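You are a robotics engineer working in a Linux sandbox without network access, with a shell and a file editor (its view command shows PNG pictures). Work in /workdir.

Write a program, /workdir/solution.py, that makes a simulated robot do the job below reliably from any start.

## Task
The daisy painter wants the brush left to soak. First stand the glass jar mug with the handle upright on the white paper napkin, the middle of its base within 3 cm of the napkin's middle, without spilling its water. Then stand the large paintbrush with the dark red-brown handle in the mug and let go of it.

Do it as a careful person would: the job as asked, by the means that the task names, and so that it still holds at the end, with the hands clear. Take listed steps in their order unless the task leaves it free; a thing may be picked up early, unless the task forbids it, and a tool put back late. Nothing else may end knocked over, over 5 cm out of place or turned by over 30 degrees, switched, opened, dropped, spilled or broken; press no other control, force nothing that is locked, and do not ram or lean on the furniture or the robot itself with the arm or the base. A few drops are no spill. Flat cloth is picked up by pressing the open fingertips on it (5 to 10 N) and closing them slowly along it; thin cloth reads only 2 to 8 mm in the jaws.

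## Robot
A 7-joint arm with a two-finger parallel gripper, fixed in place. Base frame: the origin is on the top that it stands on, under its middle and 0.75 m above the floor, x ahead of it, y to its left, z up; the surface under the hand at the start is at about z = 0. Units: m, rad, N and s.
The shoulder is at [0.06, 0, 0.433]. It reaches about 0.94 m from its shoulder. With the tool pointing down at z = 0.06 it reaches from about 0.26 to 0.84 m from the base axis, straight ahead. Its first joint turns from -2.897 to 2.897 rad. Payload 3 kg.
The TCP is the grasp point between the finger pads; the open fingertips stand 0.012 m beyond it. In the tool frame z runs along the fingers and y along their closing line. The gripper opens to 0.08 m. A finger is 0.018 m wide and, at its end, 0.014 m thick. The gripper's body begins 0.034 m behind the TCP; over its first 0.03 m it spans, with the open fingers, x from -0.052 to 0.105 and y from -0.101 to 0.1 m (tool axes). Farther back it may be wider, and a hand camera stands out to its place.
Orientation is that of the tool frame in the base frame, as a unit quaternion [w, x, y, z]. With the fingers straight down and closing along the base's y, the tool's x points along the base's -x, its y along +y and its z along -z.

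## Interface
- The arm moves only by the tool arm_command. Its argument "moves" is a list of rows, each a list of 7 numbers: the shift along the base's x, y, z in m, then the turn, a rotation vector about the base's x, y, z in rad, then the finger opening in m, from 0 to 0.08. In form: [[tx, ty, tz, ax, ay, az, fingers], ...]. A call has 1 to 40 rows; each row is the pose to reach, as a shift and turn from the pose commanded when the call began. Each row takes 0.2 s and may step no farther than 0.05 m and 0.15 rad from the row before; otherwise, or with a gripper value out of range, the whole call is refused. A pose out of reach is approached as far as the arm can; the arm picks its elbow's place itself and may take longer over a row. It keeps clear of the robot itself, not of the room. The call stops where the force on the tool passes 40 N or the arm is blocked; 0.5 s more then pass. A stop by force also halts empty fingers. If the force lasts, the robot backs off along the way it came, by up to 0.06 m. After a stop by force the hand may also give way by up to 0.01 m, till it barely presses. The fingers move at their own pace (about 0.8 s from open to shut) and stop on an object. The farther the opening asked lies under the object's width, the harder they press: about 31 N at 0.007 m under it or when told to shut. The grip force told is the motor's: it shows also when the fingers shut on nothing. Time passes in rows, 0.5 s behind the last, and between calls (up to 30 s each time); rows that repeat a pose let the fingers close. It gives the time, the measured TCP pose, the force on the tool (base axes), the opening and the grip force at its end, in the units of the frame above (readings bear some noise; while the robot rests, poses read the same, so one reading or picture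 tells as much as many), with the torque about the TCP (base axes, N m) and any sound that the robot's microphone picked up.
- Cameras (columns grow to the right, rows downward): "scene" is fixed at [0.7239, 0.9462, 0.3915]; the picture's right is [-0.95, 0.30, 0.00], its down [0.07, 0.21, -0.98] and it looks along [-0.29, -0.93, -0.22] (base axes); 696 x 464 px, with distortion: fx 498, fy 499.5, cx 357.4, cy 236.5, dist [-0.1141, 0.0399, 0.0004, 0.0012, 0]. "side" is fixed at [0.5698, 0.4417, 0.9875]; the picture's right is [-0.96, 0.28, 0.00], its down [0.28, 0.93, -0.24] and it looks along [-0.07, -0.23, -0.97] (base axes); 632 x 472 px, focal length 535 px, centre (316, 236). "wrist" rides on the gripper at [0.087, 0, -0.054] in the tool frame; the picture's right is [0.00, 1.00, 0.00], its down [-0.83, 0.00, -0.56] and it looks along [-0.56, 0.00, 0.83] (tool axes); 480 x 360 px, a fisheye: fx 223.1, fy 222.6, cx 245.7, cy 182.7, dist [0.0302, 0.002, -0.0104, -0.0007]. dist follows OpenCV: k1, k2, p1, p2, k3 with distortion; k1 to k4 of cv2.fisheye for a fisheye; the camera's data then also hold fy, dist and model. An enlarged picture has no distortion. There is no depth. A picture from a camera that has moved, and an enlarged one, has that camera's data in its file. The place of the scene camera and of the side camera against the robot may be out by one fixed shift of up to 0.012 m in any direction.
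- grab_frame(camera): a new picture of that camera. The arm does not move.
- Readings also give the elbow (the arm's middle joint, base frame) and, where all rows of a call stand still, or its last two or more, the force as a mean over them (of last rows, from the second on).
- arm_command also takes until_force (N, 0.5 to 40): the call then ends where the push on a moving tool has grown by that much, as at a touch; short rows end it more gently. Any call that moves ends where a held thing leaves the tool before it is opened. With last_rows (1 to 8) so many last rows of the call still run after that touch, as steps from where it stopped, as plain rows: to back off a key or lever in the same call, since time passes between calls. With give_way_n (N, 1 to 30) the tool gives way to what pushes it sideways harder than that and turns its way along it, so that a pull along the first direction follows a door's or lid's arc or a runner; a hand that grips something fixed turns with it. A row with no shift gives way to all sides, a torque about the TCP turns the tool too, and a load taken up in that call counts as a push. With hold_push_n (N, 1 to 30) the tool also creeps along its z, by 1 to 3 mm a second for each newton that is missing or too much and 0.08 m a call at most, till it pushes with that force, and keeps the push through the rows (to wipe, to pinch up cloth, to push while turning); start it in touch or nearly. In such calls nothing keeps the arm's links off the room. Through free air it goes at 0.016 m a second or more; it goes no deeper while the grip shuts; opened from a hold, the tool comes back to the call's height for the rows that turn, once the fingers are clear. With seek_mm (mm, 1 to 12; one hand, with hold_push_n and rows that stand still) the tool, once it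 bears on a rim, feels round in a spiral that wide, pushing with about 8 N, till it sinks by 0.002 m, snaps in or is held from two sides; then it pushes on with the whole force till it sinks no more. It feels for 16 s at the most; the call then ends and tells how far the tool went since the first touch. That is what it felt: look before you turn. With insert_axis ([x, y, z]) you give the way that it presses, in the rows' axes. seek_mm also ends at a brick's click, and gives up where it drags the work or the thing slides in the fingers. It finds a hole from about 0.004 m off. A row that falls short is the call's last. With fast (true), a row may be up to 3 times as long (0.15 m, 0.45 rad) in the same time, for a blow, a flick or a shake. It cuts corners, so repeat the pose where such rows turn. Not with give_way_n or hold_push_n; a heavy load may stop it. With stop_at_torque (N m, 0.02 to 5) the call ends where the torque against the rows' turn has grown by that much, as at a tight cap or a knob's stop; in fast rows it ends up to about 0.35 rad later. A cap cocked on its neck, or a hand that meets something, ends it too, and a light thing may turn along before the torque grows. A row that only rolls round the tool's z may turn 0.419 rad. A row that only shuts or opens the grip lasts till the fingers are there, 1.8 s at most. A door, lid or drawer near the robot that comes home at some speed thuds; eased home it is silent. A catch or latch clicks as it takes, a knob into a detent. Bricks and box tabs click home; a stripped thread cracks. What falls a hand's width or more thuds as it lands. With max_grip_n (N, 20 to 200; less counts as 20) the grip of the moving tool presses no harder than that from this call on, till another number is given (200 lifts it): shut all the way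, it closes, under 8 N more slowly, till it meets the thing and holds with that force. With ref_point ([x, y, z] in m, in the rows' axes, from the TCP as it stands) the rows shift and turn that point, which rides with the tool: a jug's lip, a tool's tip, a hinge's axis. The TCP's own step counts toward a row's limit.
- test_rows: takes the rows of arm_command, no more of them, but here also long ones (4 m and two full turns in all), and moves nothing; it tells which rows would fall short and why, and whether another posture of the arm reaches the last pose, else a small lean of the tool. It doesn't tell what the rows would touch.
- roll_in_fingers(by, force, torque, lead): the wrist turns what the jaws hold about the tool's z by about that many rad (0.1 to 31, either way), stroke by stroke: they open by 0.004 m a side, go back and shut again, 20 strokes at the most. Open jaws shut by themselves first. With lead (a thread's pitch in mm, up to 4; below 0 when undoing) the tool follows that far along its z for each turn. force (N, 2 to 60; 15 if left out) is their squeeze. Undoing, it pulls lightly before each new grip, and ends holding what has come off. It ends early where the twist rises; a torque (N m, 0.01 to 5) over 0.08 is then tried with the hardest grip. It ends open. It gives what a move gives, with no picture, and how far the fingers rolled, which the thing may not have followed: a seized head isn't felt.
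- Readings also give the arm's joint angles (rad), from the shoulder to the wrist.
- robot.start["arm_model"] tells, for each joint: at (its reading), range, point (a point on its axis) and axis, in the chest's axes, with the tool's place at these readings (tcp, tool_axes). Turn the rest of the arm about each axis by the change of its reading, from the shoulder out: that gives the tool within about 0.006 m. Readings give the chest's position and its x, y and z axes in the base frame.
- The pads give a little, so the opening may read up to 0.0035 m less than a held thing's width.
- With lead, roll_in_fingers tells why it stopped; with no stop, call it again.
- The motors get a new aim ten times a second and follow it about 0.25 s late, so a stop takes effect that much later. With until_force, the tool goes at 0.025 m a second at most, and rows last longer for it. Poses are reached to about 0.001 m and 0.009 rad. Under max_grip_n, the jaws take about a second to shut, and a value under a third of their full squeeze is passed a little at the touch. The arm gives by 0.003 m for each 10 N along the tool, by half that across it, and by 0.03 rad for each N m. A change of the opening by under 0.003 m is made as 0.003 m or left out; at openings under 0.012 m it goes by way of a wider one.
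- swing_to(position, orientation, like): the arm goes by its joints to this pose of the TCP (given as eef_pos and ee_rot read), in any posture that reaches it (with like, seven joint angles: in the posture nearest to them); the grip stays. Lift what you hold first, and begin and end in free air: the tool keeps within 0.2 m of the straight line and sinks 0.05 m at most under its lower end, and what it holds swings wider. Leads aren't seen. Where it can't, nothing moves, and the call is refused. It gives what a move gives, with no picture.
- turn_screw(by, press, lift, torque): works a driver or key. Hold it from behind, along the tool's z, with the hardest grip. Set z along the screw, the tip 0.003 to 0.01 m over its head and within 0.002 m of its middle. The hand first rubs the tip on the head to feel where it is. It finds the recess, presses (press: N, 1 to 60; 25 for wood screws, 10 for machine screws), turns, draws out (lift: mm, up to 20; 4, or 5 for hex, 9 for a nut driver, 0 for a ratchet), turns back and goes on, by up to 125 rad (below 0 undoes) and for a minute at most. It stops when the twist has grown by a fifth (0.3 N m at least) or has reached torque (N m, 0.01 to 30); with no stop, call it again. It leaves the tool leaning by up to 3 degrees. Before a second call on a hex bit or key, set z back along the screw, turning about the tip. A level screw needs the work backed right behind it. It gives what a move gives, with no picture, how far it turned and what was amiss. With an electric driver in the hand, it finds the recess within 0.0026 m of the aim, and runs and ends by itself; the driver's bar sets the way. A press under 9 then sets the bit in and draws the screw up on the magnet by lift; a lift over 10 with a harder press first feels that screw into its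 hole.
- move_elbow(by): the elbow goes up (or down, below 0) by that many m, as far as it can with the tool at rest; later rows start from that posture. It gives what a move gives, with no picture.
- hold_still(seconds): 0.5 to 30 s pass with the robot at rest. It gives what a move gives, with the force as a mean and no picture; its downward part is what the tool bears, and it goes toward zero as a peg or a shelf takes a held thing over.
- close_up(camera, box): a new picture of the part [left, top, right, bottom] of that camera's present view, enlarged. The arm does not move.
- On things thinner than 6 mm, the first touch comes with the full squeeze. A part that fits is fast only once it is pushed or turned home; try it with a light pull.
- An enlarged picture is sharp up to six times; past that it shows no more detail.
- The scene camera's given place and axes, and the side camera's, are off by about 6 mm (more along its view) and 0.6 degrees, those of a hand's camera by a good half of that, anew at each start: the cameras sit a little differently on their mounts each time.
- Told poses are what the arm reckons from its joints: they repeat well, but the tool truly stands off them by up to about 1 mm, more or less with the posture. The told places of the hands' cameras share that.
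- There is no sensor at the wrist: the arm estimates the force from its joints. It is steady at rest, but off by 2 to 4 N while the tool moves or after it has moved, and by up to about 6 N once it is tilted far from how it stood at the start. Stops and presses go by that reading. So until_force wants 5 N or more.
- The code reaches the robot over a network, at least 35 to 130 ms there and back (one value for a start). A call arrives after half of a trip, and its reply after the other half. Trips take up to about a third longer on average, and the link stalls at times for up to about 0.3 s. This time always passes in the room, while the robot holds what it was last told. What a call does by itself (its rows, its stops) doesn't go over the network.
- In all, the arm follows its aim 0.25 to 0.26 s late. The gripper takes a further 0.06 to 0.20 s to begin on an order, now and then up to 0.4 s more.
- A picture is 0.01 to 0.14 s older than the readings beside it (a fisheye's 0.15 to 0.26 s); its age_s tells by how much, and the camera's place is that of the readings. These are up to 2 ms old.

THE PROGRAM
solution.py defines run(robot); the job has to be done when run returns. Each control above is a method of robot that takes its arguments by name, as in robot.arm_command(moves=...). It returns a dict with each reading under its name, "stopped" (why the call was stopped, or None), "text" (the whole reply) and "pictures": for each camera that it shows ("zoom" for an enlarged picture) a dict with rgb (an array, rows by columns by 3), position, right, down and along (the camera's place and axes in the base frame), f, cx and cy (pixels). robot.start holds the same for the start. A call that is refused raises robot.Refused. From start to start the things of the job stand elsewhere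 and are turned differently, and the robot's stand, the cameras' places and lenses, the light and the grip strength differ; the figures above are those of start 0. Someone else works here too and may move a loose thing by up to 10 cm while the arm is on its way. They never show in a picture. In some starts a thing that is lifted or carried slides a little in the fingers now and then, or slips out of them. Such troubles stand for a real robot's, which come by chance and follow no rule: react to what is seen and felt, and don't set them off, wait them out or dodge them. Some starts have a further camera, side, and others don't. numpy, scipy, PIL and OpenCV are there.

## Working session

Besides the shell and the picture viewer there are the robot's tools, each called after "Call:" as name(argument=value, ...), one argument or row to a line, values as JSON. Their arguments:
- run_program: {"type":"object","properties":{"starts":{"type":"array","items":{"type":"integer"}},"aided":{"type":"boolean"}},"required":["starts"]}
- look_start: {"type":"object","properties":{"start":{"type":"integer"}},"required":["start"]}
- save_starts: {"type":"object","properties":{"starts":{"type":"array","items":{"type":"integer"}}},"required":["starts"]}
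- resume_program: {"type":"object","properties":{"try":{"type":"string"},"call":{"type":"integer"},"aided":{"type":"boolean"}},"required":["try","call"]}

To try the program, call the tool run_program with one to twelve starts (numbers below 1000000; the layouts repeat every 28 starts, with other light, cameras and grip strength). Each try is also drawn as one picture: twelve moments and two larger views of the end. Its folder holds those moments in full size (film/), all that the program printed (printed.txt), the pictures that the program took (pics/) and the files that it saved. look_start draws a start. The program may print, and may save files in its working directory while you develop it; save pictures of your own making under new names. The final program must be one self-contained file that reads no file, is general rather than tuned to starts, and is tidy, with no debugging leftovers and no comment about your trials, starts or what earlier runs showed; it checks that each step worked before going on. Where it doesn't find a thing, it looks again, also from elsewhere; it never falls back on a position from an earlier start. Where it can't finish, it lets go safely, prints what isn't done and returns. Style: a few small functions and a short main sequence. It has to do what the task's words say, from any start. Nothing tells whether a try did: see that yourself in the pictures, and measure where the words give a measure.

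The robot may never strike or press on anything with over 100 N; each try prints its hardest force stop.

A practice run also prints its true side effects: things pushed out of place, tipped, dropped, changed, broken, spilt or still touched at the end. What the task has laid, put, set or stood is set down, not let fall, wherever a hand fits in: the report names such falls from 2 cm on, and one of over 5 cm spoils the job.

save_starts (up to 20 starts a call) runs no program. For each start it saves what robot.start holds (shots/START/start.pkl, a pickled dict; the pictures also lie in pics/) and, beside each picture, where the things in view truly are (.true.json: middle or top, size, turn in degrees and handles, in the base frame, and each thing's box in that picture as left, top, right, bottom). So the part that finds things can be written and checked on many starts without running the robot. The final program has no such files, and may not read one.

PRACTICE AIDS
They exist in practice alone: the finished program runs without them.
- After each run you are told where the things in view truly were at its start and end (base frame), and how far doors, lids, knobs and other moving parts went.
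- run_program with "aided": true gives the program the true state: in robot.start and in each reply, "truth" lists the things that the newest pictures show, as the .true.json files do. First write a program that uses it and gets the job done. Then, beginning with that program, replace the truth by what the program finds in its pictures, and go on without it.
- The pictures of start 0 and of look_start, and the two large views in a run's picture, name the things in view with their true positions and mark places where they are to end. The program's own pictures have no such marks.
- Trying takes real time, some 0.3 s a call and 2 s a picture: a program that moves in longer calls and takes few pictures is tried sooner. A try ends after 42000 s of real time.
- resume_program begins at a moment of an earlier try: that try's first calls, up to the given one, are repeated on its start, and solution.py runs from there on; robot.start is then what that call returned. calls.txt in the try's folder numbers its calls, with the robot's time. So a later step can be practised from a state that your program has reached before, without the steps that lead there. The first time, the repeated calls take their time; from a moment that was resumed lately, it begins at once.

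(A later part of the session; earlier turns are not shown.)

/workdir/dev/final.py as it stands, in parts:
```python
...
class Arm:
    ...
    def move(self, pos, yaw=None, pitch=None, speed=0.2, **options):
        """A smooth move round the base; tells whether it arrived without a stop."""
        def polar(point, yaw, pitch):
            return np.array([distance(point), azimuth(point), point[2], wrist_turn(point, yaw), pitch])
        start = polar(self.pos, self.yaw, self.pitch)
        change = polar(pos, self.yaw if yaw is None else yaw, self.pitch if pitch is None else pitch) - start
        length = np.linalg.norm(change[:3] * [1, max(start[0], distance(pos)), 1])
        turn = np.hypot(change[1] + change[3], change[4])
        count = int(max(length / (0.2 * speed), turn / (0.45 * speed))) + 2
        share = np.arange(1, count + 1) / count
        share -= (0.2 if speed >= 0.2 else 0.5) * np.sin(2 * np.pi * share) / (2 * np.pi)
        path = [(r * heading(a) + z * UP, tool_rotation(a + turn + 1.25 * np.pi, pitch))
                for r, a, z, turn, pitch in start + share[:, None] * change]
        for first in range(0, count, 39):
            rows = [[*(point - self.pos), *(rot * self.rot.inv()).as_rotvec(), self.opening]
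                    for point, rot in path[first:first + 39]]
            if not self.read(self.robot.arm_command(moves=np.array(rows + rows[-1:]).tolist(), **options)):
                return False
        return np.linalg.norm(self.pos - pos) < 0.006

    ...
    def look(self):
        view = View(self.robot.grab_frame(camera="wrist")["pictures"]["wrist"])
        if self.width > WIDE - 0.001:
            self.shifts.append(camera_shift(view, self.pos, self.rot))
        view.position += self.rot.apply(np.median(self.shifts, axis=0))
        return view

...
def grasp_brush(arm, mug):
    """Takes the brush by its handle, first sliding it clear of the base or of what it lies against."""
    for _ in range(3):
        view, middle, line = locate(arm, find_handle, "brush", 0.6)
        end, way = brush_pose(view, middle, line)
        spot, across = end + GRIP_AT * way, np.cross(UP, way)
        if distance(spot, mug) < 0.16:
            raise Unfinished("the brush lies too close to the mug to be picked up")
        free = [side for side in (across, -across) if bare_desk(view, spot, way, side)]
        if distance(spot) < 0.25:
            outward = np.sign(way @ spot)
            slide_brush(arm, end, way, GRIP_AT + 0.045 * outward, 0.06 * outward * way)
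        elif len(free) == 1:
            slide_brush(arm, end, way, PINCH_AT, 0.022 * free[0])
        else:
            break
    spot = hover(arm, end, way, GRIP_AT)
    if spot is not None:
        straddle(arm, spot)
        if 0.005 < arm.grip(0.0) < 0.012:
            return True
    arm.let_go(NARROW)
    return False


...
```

```bash
cd /workdir && cut -c1-190 runs/022_start74/trace.txt | grep -v "bare_desk\|fit_handle" | sed 's/ r mug.*brush/ brush/' | head -100
```

```text
look 0 run brush[0.347, 0.084, 0.005]43.0
look 1 locate brush[0.347, 0.084, 0.005]43.0
  find_handle -> (0.769, [0.3242, 0.0607, 0.005], [0.7071, 0.7071, 0.0])
  brush_pose -> ([0.2635, 0.0031, 0.005], [0.7395, 0.6732, 0.0])
  81.9 mv n14 [0.3696, 0.0198, 0.2883] F [-1.8, 0.8, -2.0] w 0.0182 ff 0.0  
  83.9 mv n7 [0.369, 0.0191, 0.1001] F [-0.7, -0.4, -0.6] w 0.0182 ff 0.2  
  85.5 mv n5 [0.2763, 0.015, 0.0424] F [-1.9, 0.1, -0.5] w 0.0182 ff 0.0  
look 2 hover brush[0.347, 0.084, 0.005]43.0
  hover -> [0.2727, 0.0155, 0.0]
  87.1 mv n4 [0.2693, 0.0185, 0.0344] F [-2.4, 0.1, 0.4] w 0.0182 ff 0.0  
  89.7 mv n9 [0.2693, 0.0194, 0.0144] F [-1.1, 0.6, 0.9] w 0.0182 ff 0.1 stopped in row 9: the force on the tool changed by as much as was asked; the commanded pose now lies on the row's lin
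  90.9 mv n2 [0.2693, 0.0194, 0.0143] F [-1.4, 0.4, 0.3] w 0.0059 ff 26.4  
  93.0 mv n5 [0.2546, 0.0357, 0.0145] F [-1.6, -0.7, -2.7] w 0.0059 ff 26.4  
  94.2 mv n2 [0.2547, 0.0357, 0.0145] F [-1.3, -0.6, -2.5] w 0.0178 ff 0.1  
  95.4 mv n3 [0.2544, 0.0355, 0.055] F [-3.1, 0.0, -0.2] w 0.0178 ff 0.1  
  97.2 mv n6 [0.3657, 0.0515, 0.1002] F [-1.2, 0.2, -2.0] w 0.0795 ff 0.0  
  99.2 mv n7 [0.3671, 0.0512, 0.2876] F [-1.5, 0.7, -0.6] w 0.0795 ff 0.0  
  102.6 mv n14 [0.3529, 0.1256, 0.2885] F [-2.1, -1.1, 0.1] w 0.0795 ff 0.0  
look 3 locate brush[0.329, 0.104, 0.005]43.0
  find_handle -> (0.734, [0.3077, 0.082, 0.005], [0.7071, 0.7071, 0.0])
  brush_pose -> ([0.247, 0.0243, 0.005], [0.7376, 0.6753, 0.0])
  106.9 mv n15 [0.3558, 0.1013, 0.2887] F [-0.7, 0.1, -2.2] w 0.0178 ff 0.1  
  108.9 mv n7 [0.3552, 0.1016, 0.0994] F [-0.5, -0.3, 0.3] w 0.0178 ff 0.0  
  110.3 mv n4 [0.3206, 0.0918, 0.0424] F [0.0, -0.8, -0.3] w 0.0178 ff 0.1  
look 4 hover brush[0.329, 0.104, 0.005]43.0
  hover -> [0.3173, 0.0931, 0.0]
  112.5 mv n7 [0.3476, 0.1204, 0.0416] F [-1.6, 1.8, -2.0] w 0.0178 ff 0.0  
  113.7 mv n3 [0.3465, 0.1203, 0.0346] F [-1.3, 0.8, -0.5] w 0.0178 ff 0.1  
  116.1 mv n9 [0.3469, 0.1202, 0.0151] F [0.7, 0.6, -0.3] w 0.0178 ff 0.1  
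  117.5 mv n2 [0.3469, 0.1202, 0.0151] F [0.6, 0.7, -0.2] w 0.0092 ff 26.2  
  120.5 mv n12 [0.2488, 0.1079, 0.0155] F [-1.5, -0.6, -0.7] w 0.0092 ff 26.5  
  121.8 mv n2 [0.2488, 0.1079, 0.0154] F [-1.4, -0.8, -0.7] w 0.0185 ff 0.0  
  123.2 mv n4 [0.2479, 0.1077, 0.0554] F [-1.6, 0.4, -2.6] w 0.0185 ff 0.1  
  124.8 mv n5 [0.34, 0.1478, 0.1011] F [-0.9, -0.1, -0.3] w 0.0795 ff 0.0  
  126.8 mv n7 [0.3396, 0.1472, 0.2872] F [-2.5, 0.2, -0.5] w 0.0795 ff 0.0  
  130.5 mv n15 [0.3415, 0.1522, 0.2882] F [-0.3, -0.1, -1.2] w 0.0795 ff 0.1  
look 5 locate brush[0.231, 0.091, 0.005]43.0
  find_handle -> (0.887, [0.213, 0.069, 0.005], [0.7431, 0.6691, 0.0])
  brush_pose -> ([0.149, 0.011, 0.005], [0.7358, 0.6772, 0.0])
  134.8 mv n15 [0.3465, 0.1324, 0.288] F [-3.1, 1.9, -2.0] w 0.0185 ff 0.0  
  136.8 mv n7 [0.345, 0.1327, 0.1002] F [-0.5, -0.1, -0.1] w 0.0185 ff 0.1  
  138.5 mv n6 [0.2346, 0.09, 0.0423] F [-1.4, 0.0, -1.7] w 0.0185 ff 0.0  
look 6 hover brush[0.231, 0.091, 0.005]43.0
  hover -> [0.2323, 0.0918, 0.0]
  139.9 mv n3 [0.2363, 0.0953, 0.0339] F [-2.4, -0.2, -0.4] w 0.0185 ff 0.0  
  142.3 mv n9 [0.2361, 0.0951, 0.0155] F [-2.9, 1.4, 0.4] w 0.0185 ff 0.3  
  143.7 mv n2 [0.2361, 0.0951, 0.0155] F [-3.0, 1.5, 0.4] w 0.0096 ff 26.4  
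  146.1 mv n9 [0.2798, 0.1359, 0.0156] F [-3.3, 0.0, -1.1] w 0.0096 ff 25.4  
  147.3 mv n2 [0.2797, 0.1358, 0.0155] F [-3.4, 0.1, -1.1] w 0.0178 ff 0.0  
  148.5 mv n3 [0.2798, 0.136, 0.0562] F [-1.3, -1.5, 0.0] w 0.0178 ff 0.0  
  149.9 mv n4 [0.3332, 0.1614, 0.0998] F [-2.4, 0.4, -1.8] w 0.0799 ff 0.0  
  151.9 mv n7 [0.3329, 0.1623, 0.2882] F [-1.9, 0.1, -1.0] w 0.0799 ff 0.1  
  155.6 mv n15 [0.3336, 0.1693, 0.2879] F [-3.2, -0.7, -1.7] w 0.0799 ff 0.1  
look 7 locate brush[0.275, 0.132, 0.005]42.0
  find_handle -> (0.848, [0.2536, 0.1091, 0.005], [0.7071, 0.7071, 0.0])
  brush_pose -> ([0.1932, 0.0523, 0.005], [0.7396, 0.6731, 0.0])
  159.8 mv n15 [0.3425, 0.14, 0.2878] F [-2.6, 0.7, -0.6] w 0.0182 ff 0.0  
  161.8 mv n7 [0.3424, 0.1406, 0.1003] F [-2.6, 0.2, -1.0] w 0.0182 ff 0.1  
  163.4 mv n5 [0.2464, 0.1002, 0.042] F [-1.0, -0.7, -1.9] w 0.0182 ff 0.0  
look 8 hover brush[0.275, 0.132, 0.005]42.0
  hover -> [0.243, 0.1022, 0.0]
  164.8 mv n3 [0.2428, 0.1023, 0.0338] F [-2.4, -0.5, -1.1] w 0.0182 ff 0.0  
  167.2 mv n9 [0.243, 0.1025, 0.0158] F [-1.4, -0.5, -0.6] w 0.0182 ff 0.1  
  168.3 mv n2 [0.243, 0.1026, 0.0159] F [-1.3, -0.6, -0.5] w 0.0083 ff 25.8  
  grasp_brush -> True
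  170.3 mv n7 [0.2431, 0.1022, 0.0655] F [-2.1, 0.1, -1.8] w 0.0083 ff 26.6  
  171.9 mv n5 [0.3415, 0.1437, 0.1003] F [-3.1, 0.3, -2.0] w 0.0083 ff 26.0  
  173.7 mv n6 [0.3404, 0.143, 0.2596] F [-1.7, 1.8, -2.6] w 0.0083 ff 25.9  
  178.5 mv n21 [0.5699, -0.0135, 0.2597] F [-3.3, 0.0, -0.7] w 0.0083 ff 26.2  
  180.1 mv n5 [0.569, -0.0125, 0.3605] F [-3.1, -0.3, 0.0] w 0.0083 ff 26.5  
look 9 carry_brush brush[0.54, 0.013, 0.339]139.0
  find_mug -> (0.961, [0.6175, 0.0435, 0.0])
  mug_still_at -> True
  carry_brush -> True
look 10 insert_brush brush[0.54, 0.013, 0.339]139.0
  brush_swing -> -0.391
  184.2 mv n16 [0.6282, 0.0285, 0.3021] F [-3.1, -1.0, 1.8] w 0.0079 ff 25.7  
look 11 insert_brush brush[0.633, 0.025, 0.258]141.0
  brush_swing -> -0.393
  185.5 mv n3 [0.6282, 0.0284, 0.302] F [-2.9, -1.0, 1.4] w 0.0079 ff 26.1  
  188.7 mv n6 [0.6275, 0.0289, 0.241] F [-3.8, 1.0, 1.3] w 0.0079 ff 25.6  
  192.2 mv n7 [0.6182, 0.0378, 0.181] F [-4.8, -0.6, 5.9] w 0.0079 ff 25.3 stopped in row 6: the force on the tool changed by as much as was asked; the commanded pose now lies on the row's l
  193.5 mv n6 [0.6224, 0.035, 0.1786] F [-4.9, -0.9, 5.9] w 0.0083 ff 25.7 stopped in row 3: the force on the tool changed by as much as was asked; the commanded pose now lies on the row's l
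  196.7 mv n2 [0.6225, 0.0353, 0.1791] F [-3.8, -1.3, 1.8] w 0.0502 ff 0.0  
  198.3 mv n5 [0.5613, 0.0864, 0.1943] F [-3.1, -1.9, 2.8] w 0.0502 ff 0.0  
  insert_brush -> None
  200.1 mv n6 [0.5614, 0.0863, 0.3387] F [-4.0, 0.7, 0.8] w 0.0799 ff 0.0  
  204.8 mv n20 [0.4889, 0.0904, 0.3387] F [-1.6, 0.3, 0.4] w 0.0799 ff 0.0  
look 12 verify brush[0.63, 0.028, 0.111]141.0
  handle_in_mug -> True
  stand_brush_in_mug -> None
```

```bash
cd /workdir && sed -i 's/if distance(spot) < 0.25:/if distance(spot) < 0.295:/' dev/final.py && cp dev/final.py solution.py && python3 -c "import solution" && python3 -m pyflakes solution.py 2>/dev/null; awk 'length>110{print FILENAME": "FNR": "length}' solution.py; wc -l solution.py; grep -n "open(\|truth\|pickle\|print" solution.py
```

```text
579 solution.py
577:        print(f"Not done: {missing} ({reason}).")
```

Call:
run_program(
  starts=[82,85,86,88,89,92,93,95,96,97,100,102],
  aided=false,
)

```text
start 82: the program ran to its end; ended at 147 s after 85 calls; force stops 0; side effects: none; picture: runs/023_start82/film.png
truly, at the start (base frame, m): glass jar mug middle [0.373, 0.305, 0.059], turned -135.0 degrees; paper napkin middle [0.613, 0.041, 0.003], its own corners [[0.61, 0.104, 0.0], [0.609, 0.104, 0.001], [0.609, 0.099, 0.015], [0.615, 0.099, 0.012]], 24% lying open; large round paintbrush middle [0.347, 0.084, 0.005], turned 43.0 degrees; daisy painting middle [0.548, 0.167, 0.011], its own corners [[0.565, 0.291, 0.011], [0.425, 0.141, 0.011], [0.531, 0.042, 0.011], [0.672, 0.192, 0.011]], 100% lying open; sketchbook middle [0.546, 0.165, 0.007], turned -133.0 degrees; red ochre paint pan middle [0.419, 0.074, 0.007], turned -45.0 degrees; long sponge strip middle [0.453, 0.07, 0.007]; emerald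 paint pan middle [0.431, 0.062, 0.007], turned -45.0 degrees; burnt sienna paint pan middle [0.405, 0.06, 0.007], turned -46.0 degrees; pan tray middle [0.41, 0.054, 0.007], turned -45.0 degrees; viridian paint pan middle [0.416, 0.048, 0.007], turned -45.0 degrees; deep violet paint pan middle [0.446, 0.047, 0.007], turned -134.0 degrees; raw sienna paint pan middle [0.39, 0.045, 0.007], turned -46.0 degrees; violet paint pan middle [0.435, 0.036, 0.007], turned -135.0 degrees; deep green paint pan middle [0.402, 0.034, 0.007], turned -45.0 degrees; short sponge piece middle [0.483, 0.04, 0.007]
truly, at the end (base frame, m): glass jar mug middle [0.598, 0.029, 0.062], turned -135.0 degrees; paper napkin middle [0.612, 0.041, 0.003], its own corners [[0.61, 0.105, 0.0], [0.611, 0.103, 0.001], [0.607, 0.1, 0.015], [0.613, 0.098, 0.014]], 24% lying open; large round paintbrush middle [0.62, 0.029, 0.111], turned 139.0 degrees; long sponge strip middle [0.453, 0.07, 0.007]; short sponge piece middle [0.483, 0.04, 0.007]; deep violet paint pan middle [0.446, 0.047, 0.007], turned -134.0 degrees; emerald paint pan middle [0.431, 0.062, 0.007], turned -45.0 degrees; scarlet paint pan middle [0.461, 0.033, 0.007], turned -135.0 degrees; red ochre paint pan middle [0.419, 0.074, 0.007], turned -45.0 degrees; white paint pan middle [0.475, 0.019, 0.007], turned -135.0 degrees; violet paint pan middle [0.435, 0.036, 0.007], turned -135.0 degrees; bright red paint pan middle [0.449, 0.021, 0.007], turned -135.0 degrees; viridian paint pan middle [0.416, 0.048, 0.007], turned -45.0 degrees; pan tray middle [0.455, 0.027, 0.007], turned -135.0 degrees; burnt sienna paint pan middle [0.405, 0.06, 0.007], turned -46.0 degrees; flesh tint paint pan middle [0.463, 0.007, 0.007], turned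 -134.0 degrees
truly, parts that move: paint box lid turns from 0 (shut) to 180 (open) degrees: 180 at the start, 180 to 180 on the way, 180 at the end

start 85: the program ran to its end; ended at 145 s after 89 calls; force stops 0; side effects: none; picture: runs/023_start85/film.png
truly, at the start (base frame, m): glass jar mug middle [0.409, 0.401, 0.059], turned -135.0 degrees; paper napkin middle [0.613, 0.041, 0.003], its own corners [[0.61, 0.104, 0.0], [0.609, 0.104, 0.001], [0.609, 0.099, 0.015], [0.615, 0.099, 0.012]], 24% lying open; large round paintbrush middle [0.347, 0.084, 0.005], turned 43.0 degrees; mid yellow paint pan middle [0.437, -0.019, 0.007], turned -135.0 degrees; deep yellow paint pan middle [0.422, -0.034, 0.007], turned -135.0 degrees; lemon yellow paint pan middle [0.448, -0.008, 0.007], turned -135.0 degrees; gamboge paint pan middle [0.41, -0.046, 0.007], turned -135.0 degrees; crimson paint pan middle [0.422, -0.005, 0.007], turned -135.0 degrees; carmine paint pan middle [0.407, -0.02, 0.007], turned -135.0 degrees; deep red paint pan middle [0.434, 0.006, 0.007], turned -136.0 degrees; flesh tint paint pan middle [0.463, 0.007, 0.007], turned -134.0 degrees; madder paint pan middle [0.396, -0.032, 0.007], turned -135.0 degrees; yellow orange paint pan middle [0.395, -0.061, 0.007], turned -135.0 degrees; bright red paint pan middle [0.449, 0.021, 0.007], turned -135.0 degrees; ultramarine paint pan middle [0.408, 0.009, 0.007], turned -135.0 degrees; pan tray middle [0.428, 0.001, 0.007], turned -135.0 degrees
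truly, at the end (base frame, m): glass jar mug middle [0.598, 0.027, 0.062], turned -135.0 degrees; paper napkin middle [0.612, 0.041, 0.003], its own corners [[0.609, 0.102, 0.014], [0.609, 0.102, 0.015], [0.606, 0.099, 0.017], [0.612, 0.098, 0.016]], 24% lying open; large round paintbrush middle [0.62, 0.027, 0.111], turned 138.0 degrees; long sponge strip middle [0.453, 0.07, 0.007]; short sponge piece middle [0.483, 0.04, 0.007]; deep violet paint pan middle [0.446, 0.047, 0.007], turned -134.0 degrees; emerald paint pan middle [0.431, 0.062, 0.007], turned -45.0 degrees; scarlet paint pan middle [0.461, 0.033, 0.007], turned -135.0 degrees; red ochre paint pan middle [0.419, 0.074, 0.007], turned -45.0 degrees; white paint pan middle [0.475, 0.019, 0.007], turned -135.0 degrees; violet paint pan middle [0.435, 0.036, 0.007], turned -135.0 degrees; bright red paint pan middle [0.449, 0.021, 0.007], turned -135.0 degrees; pan tray middle [0.455, 0.027, 0.007], turned -135.0 degrees; viridian paint pan middle [0.416, 0.048, 0.007], turned -45.0 degrees; flesh tint paint pan middle [0.463, 0.007, 0.007], turned -134.0 degrees; burnt sienna paint pan middle [0.405, 0.06, 0.007], turned -46.0 degrees
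truly, parts that move: paint box lid turns from 0 (shut) to 180 (open) degrees: 180 at the start, 180 to 180 on the way, 180 at the end

start 86: the program ran to its end; ended at 313 s after 192 calls; force stops 0; side effects: none; picture: runs/023_start86/film.png
truly, at the start (base frame, m): glass jar mug middle [0.397, 0.067, 0.059], turned 0.0 degrees; paper napkin middle [0.437, 0.405, 0.003], its own corners [[0.395, 0.357, 0.0], [0.396, 0.357, 0.001], [0.4, 0.36, 0.015], [0.395, 0.365, 0.012]], 24% lying open; large round paintbrush middle [0.596, 0.186, 0.005], turned 178.0 degrees; red ochre paint pan middle [0.551, 0.244, 0.007], turned 90.0 degrees; daisy painting middle [0.395, 0.27, 0.011], its own corners [[0.294, 0.194, 0.011], [0.5, 0.2, 0.011], [0.495, 0.346, 0.011], [0.29, 0.339, 0.011]], 100% lying open; sketchbook middle [0.397, 0.27, 0.007], turned 2.0 degrees; burnt sienna paint pan middle [0.572, 0.244, 0.007], turned 89.0 degrees; emerald paint pan middle [0.551, 0.26, 0.007], turned 90.0 degrees; long sponge strip middle [0.53, 0.27, 0.007]; raw sienna paint pan middle [0.592, 0.244, 0.007], turned 89.0 degrees; pan tray middle [0.572, 0.252, 0.007], turned 90.0 degrees
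truly, at the end (base frame, m): glass jar mug middle [0.455, 0.404, 0.062], turned 1.0 degrees; paper napkin middle [0.438, 0.404, 0.003], its own corners [[0.395, 0.357, 0.0], [0.396, 0.359, 0.001], [0.401, 0.359, 0.015], [0.397, 0.364, 0.014]], 24% lying open; large round paintbrush middle [0.456, 0.402, 0.11], turned 176.0 degrees; phone middle [0.285, 0.405, 0.005], turned 2.0 degrees; daisy painting middle [0.395, 0.27, 0.011], its own corners [[0.294, 0.194, 0.011], [0.5, 0.2, 0.011], [0.495, 0.346, 0.011], [0.29, 0.339, 0.011]], 100% lying open; sketchbook middle [0.397, 0.27, 0.007], turned 2.0 degrees; pencil middle [0.14, 0.25, 0.004], turned 82.0 degrees; desk fan plug middle [0.28, 0.708, 0.13], turned 0.0 degrees; short sponge piece middle [0.53, 0.313, 0.007]; long sponge strip middle [0.53, 0.27, 0.007]; white paint pan middle [0.551, 0.323, 0.007], turned 0.0 degrees; scarlet paint pan middle [0.551, 0.302, 0.007], turned 0.0 degrees; deep violet paint pan middle [0.551, 0.282, 0.007], turned 1.0 degrees; pan tray middle [0.559, 0.302, 0.007], turned 0.0 degrees; desk fan vanes middle [-0.068, 0.533, 0.265], turned to 0.0 degrees (shut 0.0, open 180.0); flesh tint paint pan middle [0.567, 0.323, 0.007], turned 1.0 degrees
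truly, parts that move: desk fan vanes turns from 0 (shut) to 180 (open) degrees: 0 at the start, 0 to 0 on the way, 0 at the end

start 88: the program ran to its end; ended at 145 s after 89 calls; force stops 0; side effects: none; picture: runs/023_start88/film.png
truly, at the start (base frame, m): glass jar mug middle [0.622, 0.041, 0.059], turned 0.0 degrees; paper napkin middle [0.437, 0.405, 0.003], its own corners [[0.395, 0.357, 0.0], [0.396, 0.357, 0.001], [0.4, 0.36, 0.015], [0.395, 0.365, 0.012]], 24% lying open; large round paintbrush middle [0.596, 0.186, 0.005], turned 178.0 degrees; daisy painting middle [0.395, 0.27, 0.011], its own corners [[0.294, 0.194, 0.011], [0.5, 0.2, 0.011], [0.495, 0.346, 0.011], [0.29, 0.339, 0.011]], 100% lying open; sketchbook middle [0.397, 0.27, 0.007], turned 2.0 degrees; phone middle [0.285, 0.405, 0.005], turned 2.0 degrees; pencil middle [0.14, 0.25, 0.004], turned 82.0 degrees; long sponge strip middle [0.53, 0.27, 0.007]; short sponge piece middle [0.53, 0.313, 0.007]; emerald paint pan middle [0.551, 0.26, 0.007], turned 90.0 degrees; red ochre paint pan middle [0.551, 0.244, 0.007], turned 90.0 degrees; deep violet paint pan middle [0.551, 0.282, 0.007], turned 1.0 degrees; scarlet paint pan middle [0.551, 0.302, 0.007], turned 0.0 degrees; eraser middle [0.091, 0.225, 0.006], turned 71.0 degrees; white paint pan middle [0.551, 0.323, 0.007], turned 0.0 degrees; pan tray middle [0.559, 0.302, 0.007], turned 0.0 degrees
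truly, at the end (base frame, m): glass jar mug middle [0.455, 0.406, 0.063], turned 0.0 degrees; paper napkin middle [0.439, 0.402, 0.003], its own corners [[0.397, 0.355, 0.0], [0.397, 0.357, 0.002], [0.402, 0.357, 0.017], [0.399, 0.362, 0.015]], 24% lying open; large round paintbrush middle [0.455, 0.404, 0.111], turned 178.0 degrees; phone middle [0.285, 0.405, 0.005], turned 2.0 degrees; daisy painting middle [0.395, 0.27, 0.011], its own corners [[0.294, 0.194, 0.011], [0.5, 0.2, 0.011], [0.495, 0.346, 0.011], [0.29, 0.339, 0.011]], 100% lying open; sketchbook middle [0.397, 0.27, 0.007], turned 2.0 degrees; desk fan plug middle [0.28, 0.708, 0.13], turned 0.0 degrees; pencil middle [0.14, 0.25, 0.004], turned 82.0 degrees; short sponge piece middle [0.53, 0.313, 0.007]; long sponge strip middle [0.53, 0.27, 0.007]; white paint pan middle [0.551, 0.323, 0.007], turned 0.0 degrees; scarlet paint pan middle [0.551, 0.302, 0.007], turned 0.0 degrees; deep violet paint pan middle [0.551, 0.282, 0.007], turned 1.0 degrees; masking tape middle [0.14, 0.57, 0.013], turned 0.0 degrees; pan tray middle [0.559, 0.302, 0.007], turned 0.0 degrees; flesh tint paint pan middle [0.567, 0.323, 0.007], turned 1.0 degrees
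truly, parts that move: desk fan speed dial turns from 0 (shut) to 120 (open) degrees: 0 at the start, 0 to 0 on the way, 0 at the end; desk fan vanes turns from 0 (shut) to 180 (open) degrees: 0 at the start, 0 to 0 on the way, 0 at the end

start 89: the program ran to its end; ended at 149 s after 89 calls; force stops 0; side effects: none; picture: runs/023_start89/film.png
truly, at the start (base frame, m): glass jar mug middle [0.312, 0.425, 0.059], turned -135.0 degrees; paper napkin middle [0.613, 0.112, 0.003], its own corners [[0.61, 0.175, 0.0], [0.609, 0.175, 0.001], [0.609, 0.17, 0.015], [0.615, 0.17, 0.012]], 24% lying open; large round paintbrush middle [0.347, 0.155, 0.005], turned 43.0 degrees; daisy painting middle [0.548, 0.237, 0.011], its own corners [[0.565, 0.362, 0.011], [0.425, 0.212, 0.011], [0.531, 0.112, 0.011], [0.672, 0.263, 0.011]], 100% lying open; sketchbook middle [0.546, 0.235, 0.007], turned -133.0 degrees; red ochre paint pan middle [0.419, 0.145, 0.007], turned -45.0 degrees; burnt sienna paint pan middle [0.405, 0.13, 0.007], turned -46.0 degrees; long sponge strip middle [0.453, 0.141, 0.007]; emerald paint pan middle [0.431, 0.133, 0.007], turned -45.0 degrees
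truly, at the end (base frame, m): glass jar mug middle [0.599, 0.098, 0.062], turned -135.0 degrees; paper napkin middle [0.612, 0.112, 0.003], its own corners [[0.609, 0.173, 0.014], [0.609, 0.173, 0.014], [0.606, 0.17, 0.017], [0.612, 0.169, 0.016]], 24% lying open; large round paintbrush middle [0.621, 0.099, 0.111], turned 146.0 degrees; long sponge strip middle [0.453, 0.141, 0.007]; short sponge piece middle [0.483, 0.111, 0.007]; deep violet paint pan middle [0.446, 0.118, 0.007], turned -134.0 degrees; scarlet paint pan middle [0.461, 0.104, 0.007], turned -135.0 degrees; emerald paint pan middle [0.431, 0.133, 0.007], turned -45.0 degrees; white paint pan middle [0.475, 0.089, 0.007], turned -135.0 degrees; violet paint pan middle [0.435, 0.107, 0.007], turned -135.0 degrees; bright red paint pan middle [0.449, 0.092, 0.007], turned -135.0 degrees; red ochre paint pan middle [0.419, 0.145, 0.007], turned -45.0 degrees; pan tray middle [0.455, 0.098, 0.007], turned -135.0 degrees; viridian paint pan middle [0.416, 0.119, 0.007], turned -45.0 degrees; flesh tint paint pan middle [0.463, 0.078, 0.007], turned -134.0 degrees; burnt sienna paint pan middle [0.405, 0.13, 0.007], turned -46.0 degrees
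truly, parts that move: paint box lid turns from 0 (shut) to 180 (open) degrees: 180 at the start, 180 to 180 on the way, 180 at the end

start 92: the program ran to its end; ended at 168 s after 99 calls; force stops 0; side effects: none; picture: runs/023_start92/film.png
truly, at the start (base frame, m): glass jar mug middle [0.351, 0.376, 0.059], turned 45.0 degrees; paper napkin middle [0.023, 0.596, 0.003], its own corners [[0.027, 0.532, 0.0], [0.027, 0.532, 0.001], [0.028, 0.537, 0.015], [0.022, 0.538, 0.012]], 24% lying open; large round paintbrush middle [0.29, 0.553, 0.005], turned -137.0 degrees
truly, at the end (base frame, m): glass jar mug middle [0.038, 0.61, 0.062], turned 44.0 degrees; paper napkin middle [0.025, 0.596, 0.003], its own corners [[0.027, 0.534, 0.013], [0.027, 0.535, 0.014], [0.03, 0.538, 0.017], [0.024, 0.539, 0.016]], 24% lying open; large round paintbrush middle [0.038, 0.61, 0.11], turned -138.0 degrees; phone middle [-0.084, 0.488, 0.005], turned 47.0 degrees; daisy painting middle [0.088, 0.47, 0.011], its own corners [[0.071, 0.345, 0.011], [0.212, 0.495, 0.011], [0.105, 0.595, 0.011], [-0.035, 0.445, 0.011]], 100% lying open; sketchbook middle [0.09, 0.472, 0.007], turned 47.0 degrees; desk fan plug middle [-0.303, 0.699, 0.13], turned 45.0 degrees; pencil middle [-0.078, 0.276, 0.004], turned 127.0 degrees; short sponge piece middle [0.153, 0.597, 0.007]; long sponge strip middle [0.184, 0.566, 0.007]; white paint pan middle [0.162, 0.618, 0.007], turned 45.0 degrees; scarlet paint pan middle [0.176, 0.603, 0.007], turned 45.0 degrees; deep violet paint pan middle [0.19, 0.589, 0.007], turned 46.0 degrees; pan tray middle [0.182, 0.609, 0.007], turned 45.0 degrees; flesh tint paint pan middle [0.173, 0.629, 0.007], turned 46.0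 degrees; emerald paint pan middle [0.206, 0.574, 0.007], turned 135.0 degrees
truly, parts that move: window handle turns from 0 (shut) to 90 (open) degrees: 0 at the start, 0 to 0 on the way, 0 at the end

start 93: the program ran to its end; ended at 156 s after 93 calls; force stops 0; side effects: none; picture: runs/023_start93/film.png
truly, at the start (base frame, m): glass jar mug middle [0.654, 0.054, 0.059], turned 0.0 degrees; paper napkin middle [0.437, 0.405, 0.003], its own corners [[0.395, 0.357, 0.0], [0.396, 0.357, 0.001], [0.4, 0.36, 0.015], [0.395, 0.365, 0.012]], 24% lying open; large round paintbrush middle [0.596, 0.186, 0.005], turned 178.0 degrees
truly, at the end (base frame, m): glass jar mug middle [0.458, 0.404, 0.062], turned 0.0 degrees; paper napkin middle [0.439, 0.404, 0.003], its own corners [[0.396, 0.358, 0.013], [0.397, 0.359, 0.013], [0.401, 0.359, 0.017], [0.398, 0.365, 0.016]], 24% lying open; large round paintbrush middle [0.458, 0.403, 0.11], turned 176.0 degrees; phone middle [0.285, 0.405, 0.005], turned 2.0 degrees; daisy painting middle [0.395, 0.27, 0.011], its own corners [[0.294, 0.194, 0.011], [0.5, 0.2, 0.011], [0.495, 0.346, 0.011], [0.29, 0.339, 0.011]], 100% lying open; sketchbook middle [0.397, 0.27, 0.007], turned 2.0 degrees; desk fan plug middle [0.28, 0.708, 0.13], turned 0.0 degrees; pencil middle [0.14, 0.25, 0.004], turned 82.0 degrees; short sponge piece middle [0.53, 0.313, 0.007]; long sponge strip middle [0.53, 0.27, 0.007]; white paint pan middle [0.551, 0.323, 0.007], turned 0.0 degrees; scarlet paint pan middle [0.551, 0.302, 0.007], turned 0.0 degrees; deep violet paint pan middle [0.551, 0.282, 0.007], turned 1.0 degrees; pan tray middle [0.559, 0.302, 0.007], turned 0.0 degrees; flesh tint paint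 pan middle [0.567, 0.323, 0.007], turned 1.0 degrees; masking tape middle [0.14, 0.57, 0.013], turned 0.0 degrees
truly, parts that move: desk fan vanes turns from 0 (shut) to 180 (open) degrees: 0 at the start, 0 to 0 on the way, 0 at the end; desk fan speed dial turns from 0 (shut) to 120 (open) degrees: 0 at the start, 0 to 0 on the way, 0 at the end

start 95: the program ran to its end; ended at 185 s after 105 calls; force stops 0; side effects: none; picture: runs/023_start95/film.png
truly, at the start (base frame, m): glass jar mug middle [0.447, -0.053, 0.059], turned 0.0 degrees; paper napkin middle [0.387, 0.405, 0.003], its own corners [[0.345, 0.357, 0.0], [0.346, 0.357, 0.001], [0.35, 0.36, 0.015], [0.345, 0.365, 0.012]], 24% lying open; large round paintbrush middle [0.546, 0.186, 0.005], turned 178.0 degrees; phone middle [0.235, 0.405, 0.005], turned 2.0 degrees; daisy painting middle [0.345, 0.27, 0.011], its own corners [[0.244, 0.194, 0.011], [0.45, 0.2, 0.011], [0.445, 0.346, 0.011], [0.24, 0.339, 0.011]], 100% lying open; sketchbook middle [0.347, 0.27, 0.007], turned 2.0 degrees
truly, at the end (base frame, m): glass jar mug middle [0.405, 0.405, 0.062], turned 0.0 degrees; paper napkin middle [0.389, 0.403, 0.003], its own corners [[0.346, 0.356, 0.0], [0.347, 0.358, 0.002], [0.352, 0.357, 0.017], [0.348, 0.363, 0.016]], 24% lying open; large round paintbrush middle [0.406, 0.404, 0.111], turned -178.0 degrees; phone middle [0.235, 0.405, 0.005], turned 2.0 degrees; daisy painting middle [0.345, 0.27, 0.011], its own corners [[0.244, 0.194, 0.011], [0.45, 0.2, 0.011], [0.445, 0.346, 0.011], [0.24, 0.339, 0.011]], 100% lying open; sketchbook middle [0.347, 0.27, 0.007], turned 2.0 degrees; short sponge piece middle [0.48, 0.313, 0.007]; pencil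 middle [0.09, 0.25, 0.004], turned 82.0 degrees; desk fan plug middle [0.23, 0.708, 0.13], turned 0.0 degrees; long sponge strip middle [0.48, 0.27, 0.007]; white paint pan middle [0.501, 0.323, 0.007], turned 0.0 degrees; scarlet paint pan middle [0.501, 0.302, 0.007], turned 0.0 degrees; deep violet paint pan middle [0.501, 0.282, 0.007], turned 1.0 degrees; pan tray middle [0.509, 0.302, 0.007], turned 0.0 degrees; flesh tint paint pan middle [0.517, 0.323, 0.007], turned 1.0 degrees; emerald paint pan middle [0.501, 0.26, 0.007], turned 90.0 degrees
truly, parts that move: desk fan vanes turns from 0 (shut) to 180 (open) degrees: 0 at the start, 0 to 0 on the way, 0 at the end; desk fan speed dial turns from 0 (shut) to 120 (open) degrees: 0 at the start, 0 to 0 on the way, 0 at the end

start 96: the program ran to its end; ended at 156 s after 90 calls; force stops 1, the hardest at 135 N; side effects: none; picture: runs/023_start96/film.png
truly, at the start (base frame, m): glass jar mug middle [0.509, 0.043, 0.059], turned 0.0 degrees; paper napkin middle [0.337, 0.405, 0.003], its own corners [[0.295, 0.357, 0.0], [0.296, 0.357, 0.001], [0.3, 0.36, 0.015], [0.295, 0.365, 0.012]], 24% lying open; large round paintbrush middle [0.496, 0.186, 0.005], turned 178.0 degrees; window handle middle [0.244, 0.749, 0.677], turned to 0.0 degrees (shut 0.0, open 90.0); desk fan plug middle [0.18, 0.708, 0.13], turned 0.0 degrees; phone middle [0.185, 0.405, 0.005], turned 2.0 degrees
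truly, at the end (base frame, m): glass jar mug middle [0.359, 0.408, 0.063], turned -2.0 degrees; paper napkin middle [0.34, 0.404, 0.003], its own corners [[0.296, 0.358, 0.0], [0.297, 0.361, 0.002], [0.302, 0.36, 0.017], [0.298, 0.365, 0.016]], 24% lying open; large round paintbrush middle [0.358, 0.409, 0.111], turned -174.0 degrees; phone middle [0.185, 0.405, 0.005], turned 2.0 degrees; daisy painting middle [0.295, 0.27, 0.011], its own corners [[0.194, 0.194, 0.011], [0.4, 0.2, 0.011], [0.395, 0.346, 0.011], [0.19, 0.339, 0.011]], 100% lying open; sketchbook middle [0.297, 0.27, 0.007], turned 2.0 degrees; short sponge piece middle [0.43, 0.313, 0.007]; desk fan plug middle [0.18, 0.708, 0.13], turned 0.0 degrees; long sponge strip middle [0.43, 0.27, 0.007]; white paint pan middle [0.451, 0.323, 0.007], turned 0.0 degrees; pencil middle [0.04, 0.25, 0.004], turned 82.0 degrees; scarlet paint pan middle [0.451, 0.302, 0.007], turned 0.0 degrees; deep violet paint pan middle [0.451, 0.282, 0.007], turned 1.0 degrees; pan tray middle [0.459, 0.302, 0.007], turned 0.0 degrees; flesh tint paint pan middle [0.467, 0.323, 0.007], turned 1.0 degrees; emerald paint pan middle [0.451, 0.26, 0.007], turned 90.0 degrees
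truly, parts that move: window handle turns from 0 (shut) to 90 (open) degrees: 0 at the start, 0 to 0 on the way, 0 at the end; desk fan vanes turns from 0 (shut) to 180 (open) degrees: 0 at the start, 0 to 0 on the way, 0 at the end

start 97: the program ran to its end; ended at 226 s after 125 calls; force stops 0; side effects: none; picture: runs/023_start97/film.png
truly, at the start (base frame, m): glass jar mug middle [0.289, 0.313, 0.059], turned -135.0 degrees; paper napkin middle [0.613, 0.112, 0.003], its own corners [[0.61, 0.175, 0.0], [0.609, 0.175, 0.001], [0.609, 0.17, 0.015], [0.615, 0.17, 0.012]], 24% lying open; large round paintbrush middle [0.347, 0.155, 0.005], turned 43.0 degrees; lid middle [0.594, -0.141, 0.063], turned -150.0 degrees; gamboge paint pan middle [0.41, 0.025, 0.007], turned -135.0 degrees; deep yellow paint pan middle [0.422, 0.036, 0.007], turned -135.0 degrees; yellow orange paint pan middle [0.395, 0.01, 0.007], turned -135.0 degrees; mid yellow paint pan middle [0.437, 0.051, 0.007], turned -135.0 degrees; lid middle [0.561, -0.191, 0.063], turned -138.0 degrees; orange paint pan middle [0.384, -0.002, 0.007], turned -135.0 degrees; lemon yellow paint pan middle [0.448, 0.063, 0.007], turned -135.0 degrees; madder paint pan middle [0.396, 0.039, 0.007], turned -135.0 degrees; carmine paint pan middle [0.407, 0.051, 0.007], turned -135.0 degrees; maroon paint pan middle [0.381, 0.024, 0.007], turned -134.0 degrees; crimson paint pan middle [0.422, 0.066, 0.007], turned -135.0 degrees; paint box lid middle [0.478, -0.032, 0.002], turned to 180.0 degrees (shut 0.0, open 180.0)
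truly, at the end (base frame, m): glass jar mug middle [0.6, 0.101, 0.062], turned -135.0 degrees; paper napkin middle [0.613, 0.111, 0.003], its own corners [[0.612, 0.174, 0.0], [0.613, 0.173, 0.001], [0.609, 0.17, 0.013], [0.615, 0.169, 0.013]], 24% lying open; large round paintbrush middle [0.644, 0.091, 0.108], turned -33.0 degrees
truly, parts that move: paint box lid turns from 0 (shut) to 180 (open) degrees: 180 at the start, 180 to 180 on the way, 180 at the end; desk fan vanes turns from 0 (shut) to 180 (open) degrees: 0 at the start, 0 to 0 on the way, 0 at the end
Not done: the brush is not in the mug (the brush was not found).

start 100: the program ran to its end; ended at 147 s after 90 calls; force stops 0; side effects: none; picture: runs/023_start100/film.png
truly, at the start (base frame, m): glass jar mug middle [0.249, 0.281, 0.059], turned -135.0 degrees; paper napkin middle [0.613, 0.041, 0.003], its own corners [[0.61, 0.104, 0.0], [0.609, 0.104, 0.001], [0.609, 0.099, 0.015], [0.615, 0.099, 0.012]], 24% lying open; large round paintbrush middle [0.347, 0.084, 0.005], turned 43.0 degrees
truly, at the end (base frame, m): glass jar mug middle [0.605, 0.031, 0.063], turned -135.0 degrees; paper napkin middle [0.611, 0.041, 0.003], its own corners [[0.61, 0.104, 0.0], [0.611, 0.103, 0.001], [0.609, 0.098, 0.016], [0.614, 0.097, 0.015]], 24% lying open; large round paintbrush middle [0.628, 0.032, 0.111], turned 138.0 degrees; long sponge strip middle [0.453, 0.07, 0.007]; short sponge piece middle [0.483, 0.04, 0.007]; deep violet paint pan middle [0.446, 0.047, 0.007], turned -134.0 degrees; scarlet paint pan middle [0.461, 0.033, 0.007], turned -135.0 degrees; emerald paint pan middle [0.431, 0.062, 0.007], turned -45.0 degrees; red ochre paint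 pan middle [0.419, 0.074, 0.007], turned -45.0 degrees; white paint pan middle [0.475, 0.019, 0.007], turned -135.0 degrees; violet paint pan middle [0.435, 0.036, 0.007], turned -135.0 degrees; daisy painting middle [0.548, 0.167, 0.011], its own corners [[0.565, 0.291, 0.011], [0.425, 0.141, 0.011], [0.531, 0.042, 0.011], [0.672, 0.192, 0.011]], 100% lying open; bright red paint pan middle [0.449, 0.021, 0.007], turned -135.0 degrees; pan tray middle [0.455, 0.027, 0.007], turned -135.0 degrees; viridian paint pan middle [0.416, 0.048, 0.007], turned -45.0 degrees; flesh tint paint pan middle [0.463, 0.007, 0.007], turned -134.0 degrees
truly, parts that move: paint box lid turns from 0 (shut) to 180 (open) degrees: 180 at the start, 180 to 180 on the way, 180 at the end

start 102: the program ran to its end; ended at 161 s after 99 calls; force stops 0; side effects: none; picture: runs/023_start102/film.png
truly, at the start (base frame, m): glass jar mug middle [0.275, 0.22, 0.059], turned -135.0 degrees; paper napkin middle [0.613, 0.041, 0.003], its own corners [[0.61, 0.104, 0.0], [0.609, 0.104, 0.001], [0.609, 0.099, 0.015], [0.615, 0.099, 0.012]], 24% lying open; large round paintbrush middle [0.347, 0.084, 0.005], turned 43.0 degrees; daisy painting middle [0.548, 0.167, 0.011], its own corners [[0.565, 0.291, 0.011], [0.425, 0.141, 0.011], [0.531, 0.042, 0.011], [0.672, 0.192, 0.011]], 100% lying open; sketchbook middle [0.546, 0.165, 0.007], turned -133.0 degrees
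truly, at the end (base frame, m): glass jar mug middle [0.598, 0.027, 0.062], turned -135.0 degrees; paper napkin middle [0.613, 0.041, 0.003], its own corners [[0.611, 0.104, 0.0], [0.612, 0.102, 0.002], [0.608, 0.099, 0.015], [0.614, 0.098, 0.014]], 24% lying open; large round paintbrush middle [0.619, 0.028, 0.111], turned 138.0 degrees; long sponge strip middle [0.453, 0.07, 0.007]; short sponge piece middle [0.483, 0.04, 0.007]; deep violet paint pan middle [0.446, 0.047, 0.007], turned -134.0 degrees; emerald paint pan middle [0.431, 0.062, 0.007], turned -45.0 degrees; scarlet paint pan middle [0.461, 0.033, 0.007], turned -135.0 degrees; red ochre paint pan middle [0.419, 0.074, 0.007], turned -45.0 degrees; white paint pan middle [0.475, 0.019, 0.007], turned -135.0 degrees; violet paint pan middle [0.435, 0.036, 0.007], turned -135.0 degrees; bright red paint pan middle [0.449, 0.021, 0.007], turned -135.0 degrees; pan tray middle [0.455, 0.027, 0.007], turned -135.0 degrees; viridian paint pan middle [0.416, 0.048, 0.007], turned -45.0 degrees; flesh tint paint pan middle [0.463, 0.007, 0.007], turned -134.0 degrees; burnt sienna paint pan middle [0.405, 0.06, 0.007], turned -46.0 degrees
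truly, parts that move: paint box lid turns from 0 (shut) to 180 (open) degrees: 180 at the start, 180 to 180 on the way, 180 at the end
```

```bash
cd /workdir; cmp solution.py dev/final.py && echo same; ls runs/023_start96 runs/023_start96/pics | head -70 | tr '\n' ' '; echo; cat runs/023_start96/calls.txt | tr '\n' ';' | sed 's/ arm_command/ mv/g; s/ grab_frame/ LOOK/g'; echo; echo; cat runs/023_start97/calls.txt | tr '\n' ';' | sed 's/ arm_command/ mv/g; s/ grab_frame/ LOOK/g'
```

```text
same
runs/023_start96: calls.txt film film.png pics printed.txt solution.py  runs/023_start96/pics: 000_scene.json 000_scene.png 000_side.json 000_side.png 000_wrist.json 000_wrist.png 004_wrist.json 004_wrist.png 007_wrist.json 007_wrist.png 011_wrist.json 011_wrist.png 013_wrist.json 013_wrist.png 017_wrist.json 017_wrist.png 021_wrist.json 021_wrist.png 026_wrist.json 026_wrist.png 027_wrist.json 027_wrist.png 029_wrist.json 029_wrist.png 032_wrist.json 032_wrist.png 034_wrist.json 034_wrist.png 037_wrist.json 037_wrist.png 039_wrist.json 039_wrist.png 040_wrist.json 040_wrist.png 043_wrist.json 043_wrist.png 054_wrist.json 054_wrist.png 057_wrist.json 057_wrist.png 060_wrist.json 060_wrist.png 064_wrist.json 064_wrist.png 069_wrist.json 069_wrist.png 082_wrist.json 082_wrist.png 087_wrist.json 087_wrist.png 098_wrist.json 098_wrist.png 099_wrist.json 099_wrist.png 101_wrist.json 101_wrist.png 112_wrist.json 112_wrist.png 
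1 1.2 s mv;2 8.6 s mv;3 8.9 s LOOK;4 11.1 s mv;5 12.9 s mv;6 13.0 s LOOK;7 14.9 s mv;8 17.0 s mv;9 17.1 s LOOK;10 19.8 s mv;11 19.9 s LOOK;12 22.4 s mv;13 24.2 s mv;14 24.4 s LOOK;15 28.4 s mv;16 30.2 s mv;17 30.4 s LOOK;18 34.4 s mv;19 35.5 s mv;20 37.2 s mv;21 37.4 s LOOK;22 37.5 s LOOK;23 39.1 s mv;24 39.3 s LOOK;25 42.1 s mv;26 42.2 s LOOK;27 45.1 s mv;28 45.2 s LOOK;29 48.1 s mv;30 48.2 s LOOK;31 51.1 s mv;32 51.2 s LOOK;33 51.4 s LOOK;34 54.2 s mv;35 54.3 s LOOK;36 57.2 s mv;37 59.9 s mv;38 61.4 s mv;39 62.7 s mv;40 63.9 s mv;41 65.7 s mv;42 71.6 s mv;43 71.7 s LOOK;44 73.6 s mv;45 75.6 s mv;46 75.7 s LOOK;47 79.8 s mv;48 80.0 s LOOK;49 83.5 s mv;50 85.3 s mv;51 85.4 s LOOK;52 89.7 s mv;53 91.8 s mv;54 93.2 s mv;55 93.3 s LOOK;56 94.6 s mv;57 97.3 s mv;58 98.7 s mv;59 100.4 s mv;60 101.6 s mv;61 102.8 s mv;62 104.3 s mv;63 106.3 s mv;64 110.2 s mv;65 110.3 s LOOK;66 114.7 s mv;67 116.7 s mv;68 118.1 s mv;69 118.3 s LOOK;70 119.6 s mv;71 122.2 s mv;72 123.4 s mv;73 125.8 s mv;74 127.1 s mv;75 129.1 s mv;76 131.8 s mv;77 134.2 s mv;78 134.3 s LOOK;79 134.4 s LOOK;80 137.3 s mv;81 137.4 s LOOK;82 138.6 s mv;83 141.9 s mv;84 145.7 s mv;85 147.8 s mv;86 149.2 s mv;87 150.8 s mv;88 152.5 s mv;89 156.1 s mv;90 156.2 s LOOK;

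1 1.2 s mv;2 5.9 s mv;3 6.0 s LOOK;4 8.1 s mv;5 9.8 s mv;6 9.9 s LOOK;7 11.7 s mv;8 13.7 s mv;9 13.7 s LOOK;10 17.0 s mv;11 18.7 s mv;12 18.8 s LOOK;13 23.2 s mv;14 25.0 s mv;15 25.1 s LOOK;16 29.0 s mv;17 30.4 s mv;18 30.5 s LOOK;19 30.5 s LOOK;20 32.1 s mv;21 32.2 s LOOK;22 35.0 s mv;23 35.0 s LOOK;24 37.8 s mv;25 37.9 s LOOK;26 40.6 s mv;27 40.7 s LOOK;28 43.5 s mv;29 43.5 s LOOK;30 43.6 s LOOK;31 46.2 s mv;32 46.3 s LOOK;33 48.9 s mv;34 51.6 s mv;35 52.9 s mv;36 54.5 s mv;37 55.7 s mv;38 57.4 s mv;39 60.4 s mv;40 60.5 s LOOK;41 62.2 s mv;42 64.2 s mv;43 64.3 s LOOK;44 67.8 s mv;45 69.5 s mv;46 69.6 s LOOK;47 73.8 s mv;48 75.8 s mv;49 77.3 s mv;50 77.4 s LOOK;51 78.8 s mv;52 81.2 s mv;53 82.4 s mv;54 83.9 s mv;55 85.1 s mv;56 86.2 s mv;57 87.8 s mv;58 89.8 s mv;59 93.5 s mv;60 93.6 s LOOK;61 98.0 s mv;62 100.4 s mv;63 101.7 s mv;64 101.8 s LOOK;65 103.0 s mv;66 105.4 s mv;67 106.5 s mv;68 108.5 s mv;69 109.9 s mv;70 112.2 s mv;71 117.4 s mv;72 119.8 s mv;73 119.8 s LOOK;74 119.9 s LOOK;75 122.7 s mv;76 122.8 s LOOK;77 123.9 s mv;78 127.1 s mv;79 130.8 s mv;80 132.8 s mv;81 134.6 s mv;82 136.1 s mv;83 137.7 s mv;84 141.2 s mv;85 141.3 s LOOK;86 142.7 s mv;87 142.7 s LOOK;88 144.1 s mv;89 145.5 s mv;90 145.5 s LOOK;91 148.3 s mv;92 148.4 s LOOK;93 150.6 s mv;94 152.1 s mv;95 152.2 s LOOK;96 156.0 s mv;97 156.1 s LOOK;98 161.6 s mv;99 161.6 s LOOK;100 166.9 s mv;101 166.9 s LOOK;102 170.8 s mv;103 170.8 s LOOK;104 174.8 s mv;105 174.8 s LOOK;106 178.7 s mv;107 178.8 s LOOK;108 184.7 s mv;109 184.7 s LOOK;110 187.9 s mv;111 189.7 s mv;112 189.7 s LOOK;113 193.8 s mv;114 193.8 s LOOK;115 199.4 s mv;116 199.7 s LOOK;117 206.8 s mv;118 206.9 s LOOK;119 216.3 s mv;120 216.4 s LOOK;121 220.9 s mv;122 220.9 s LOOK;123 223.2 s mv;124 224.6 s mv;125 225.8 s mv;
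```

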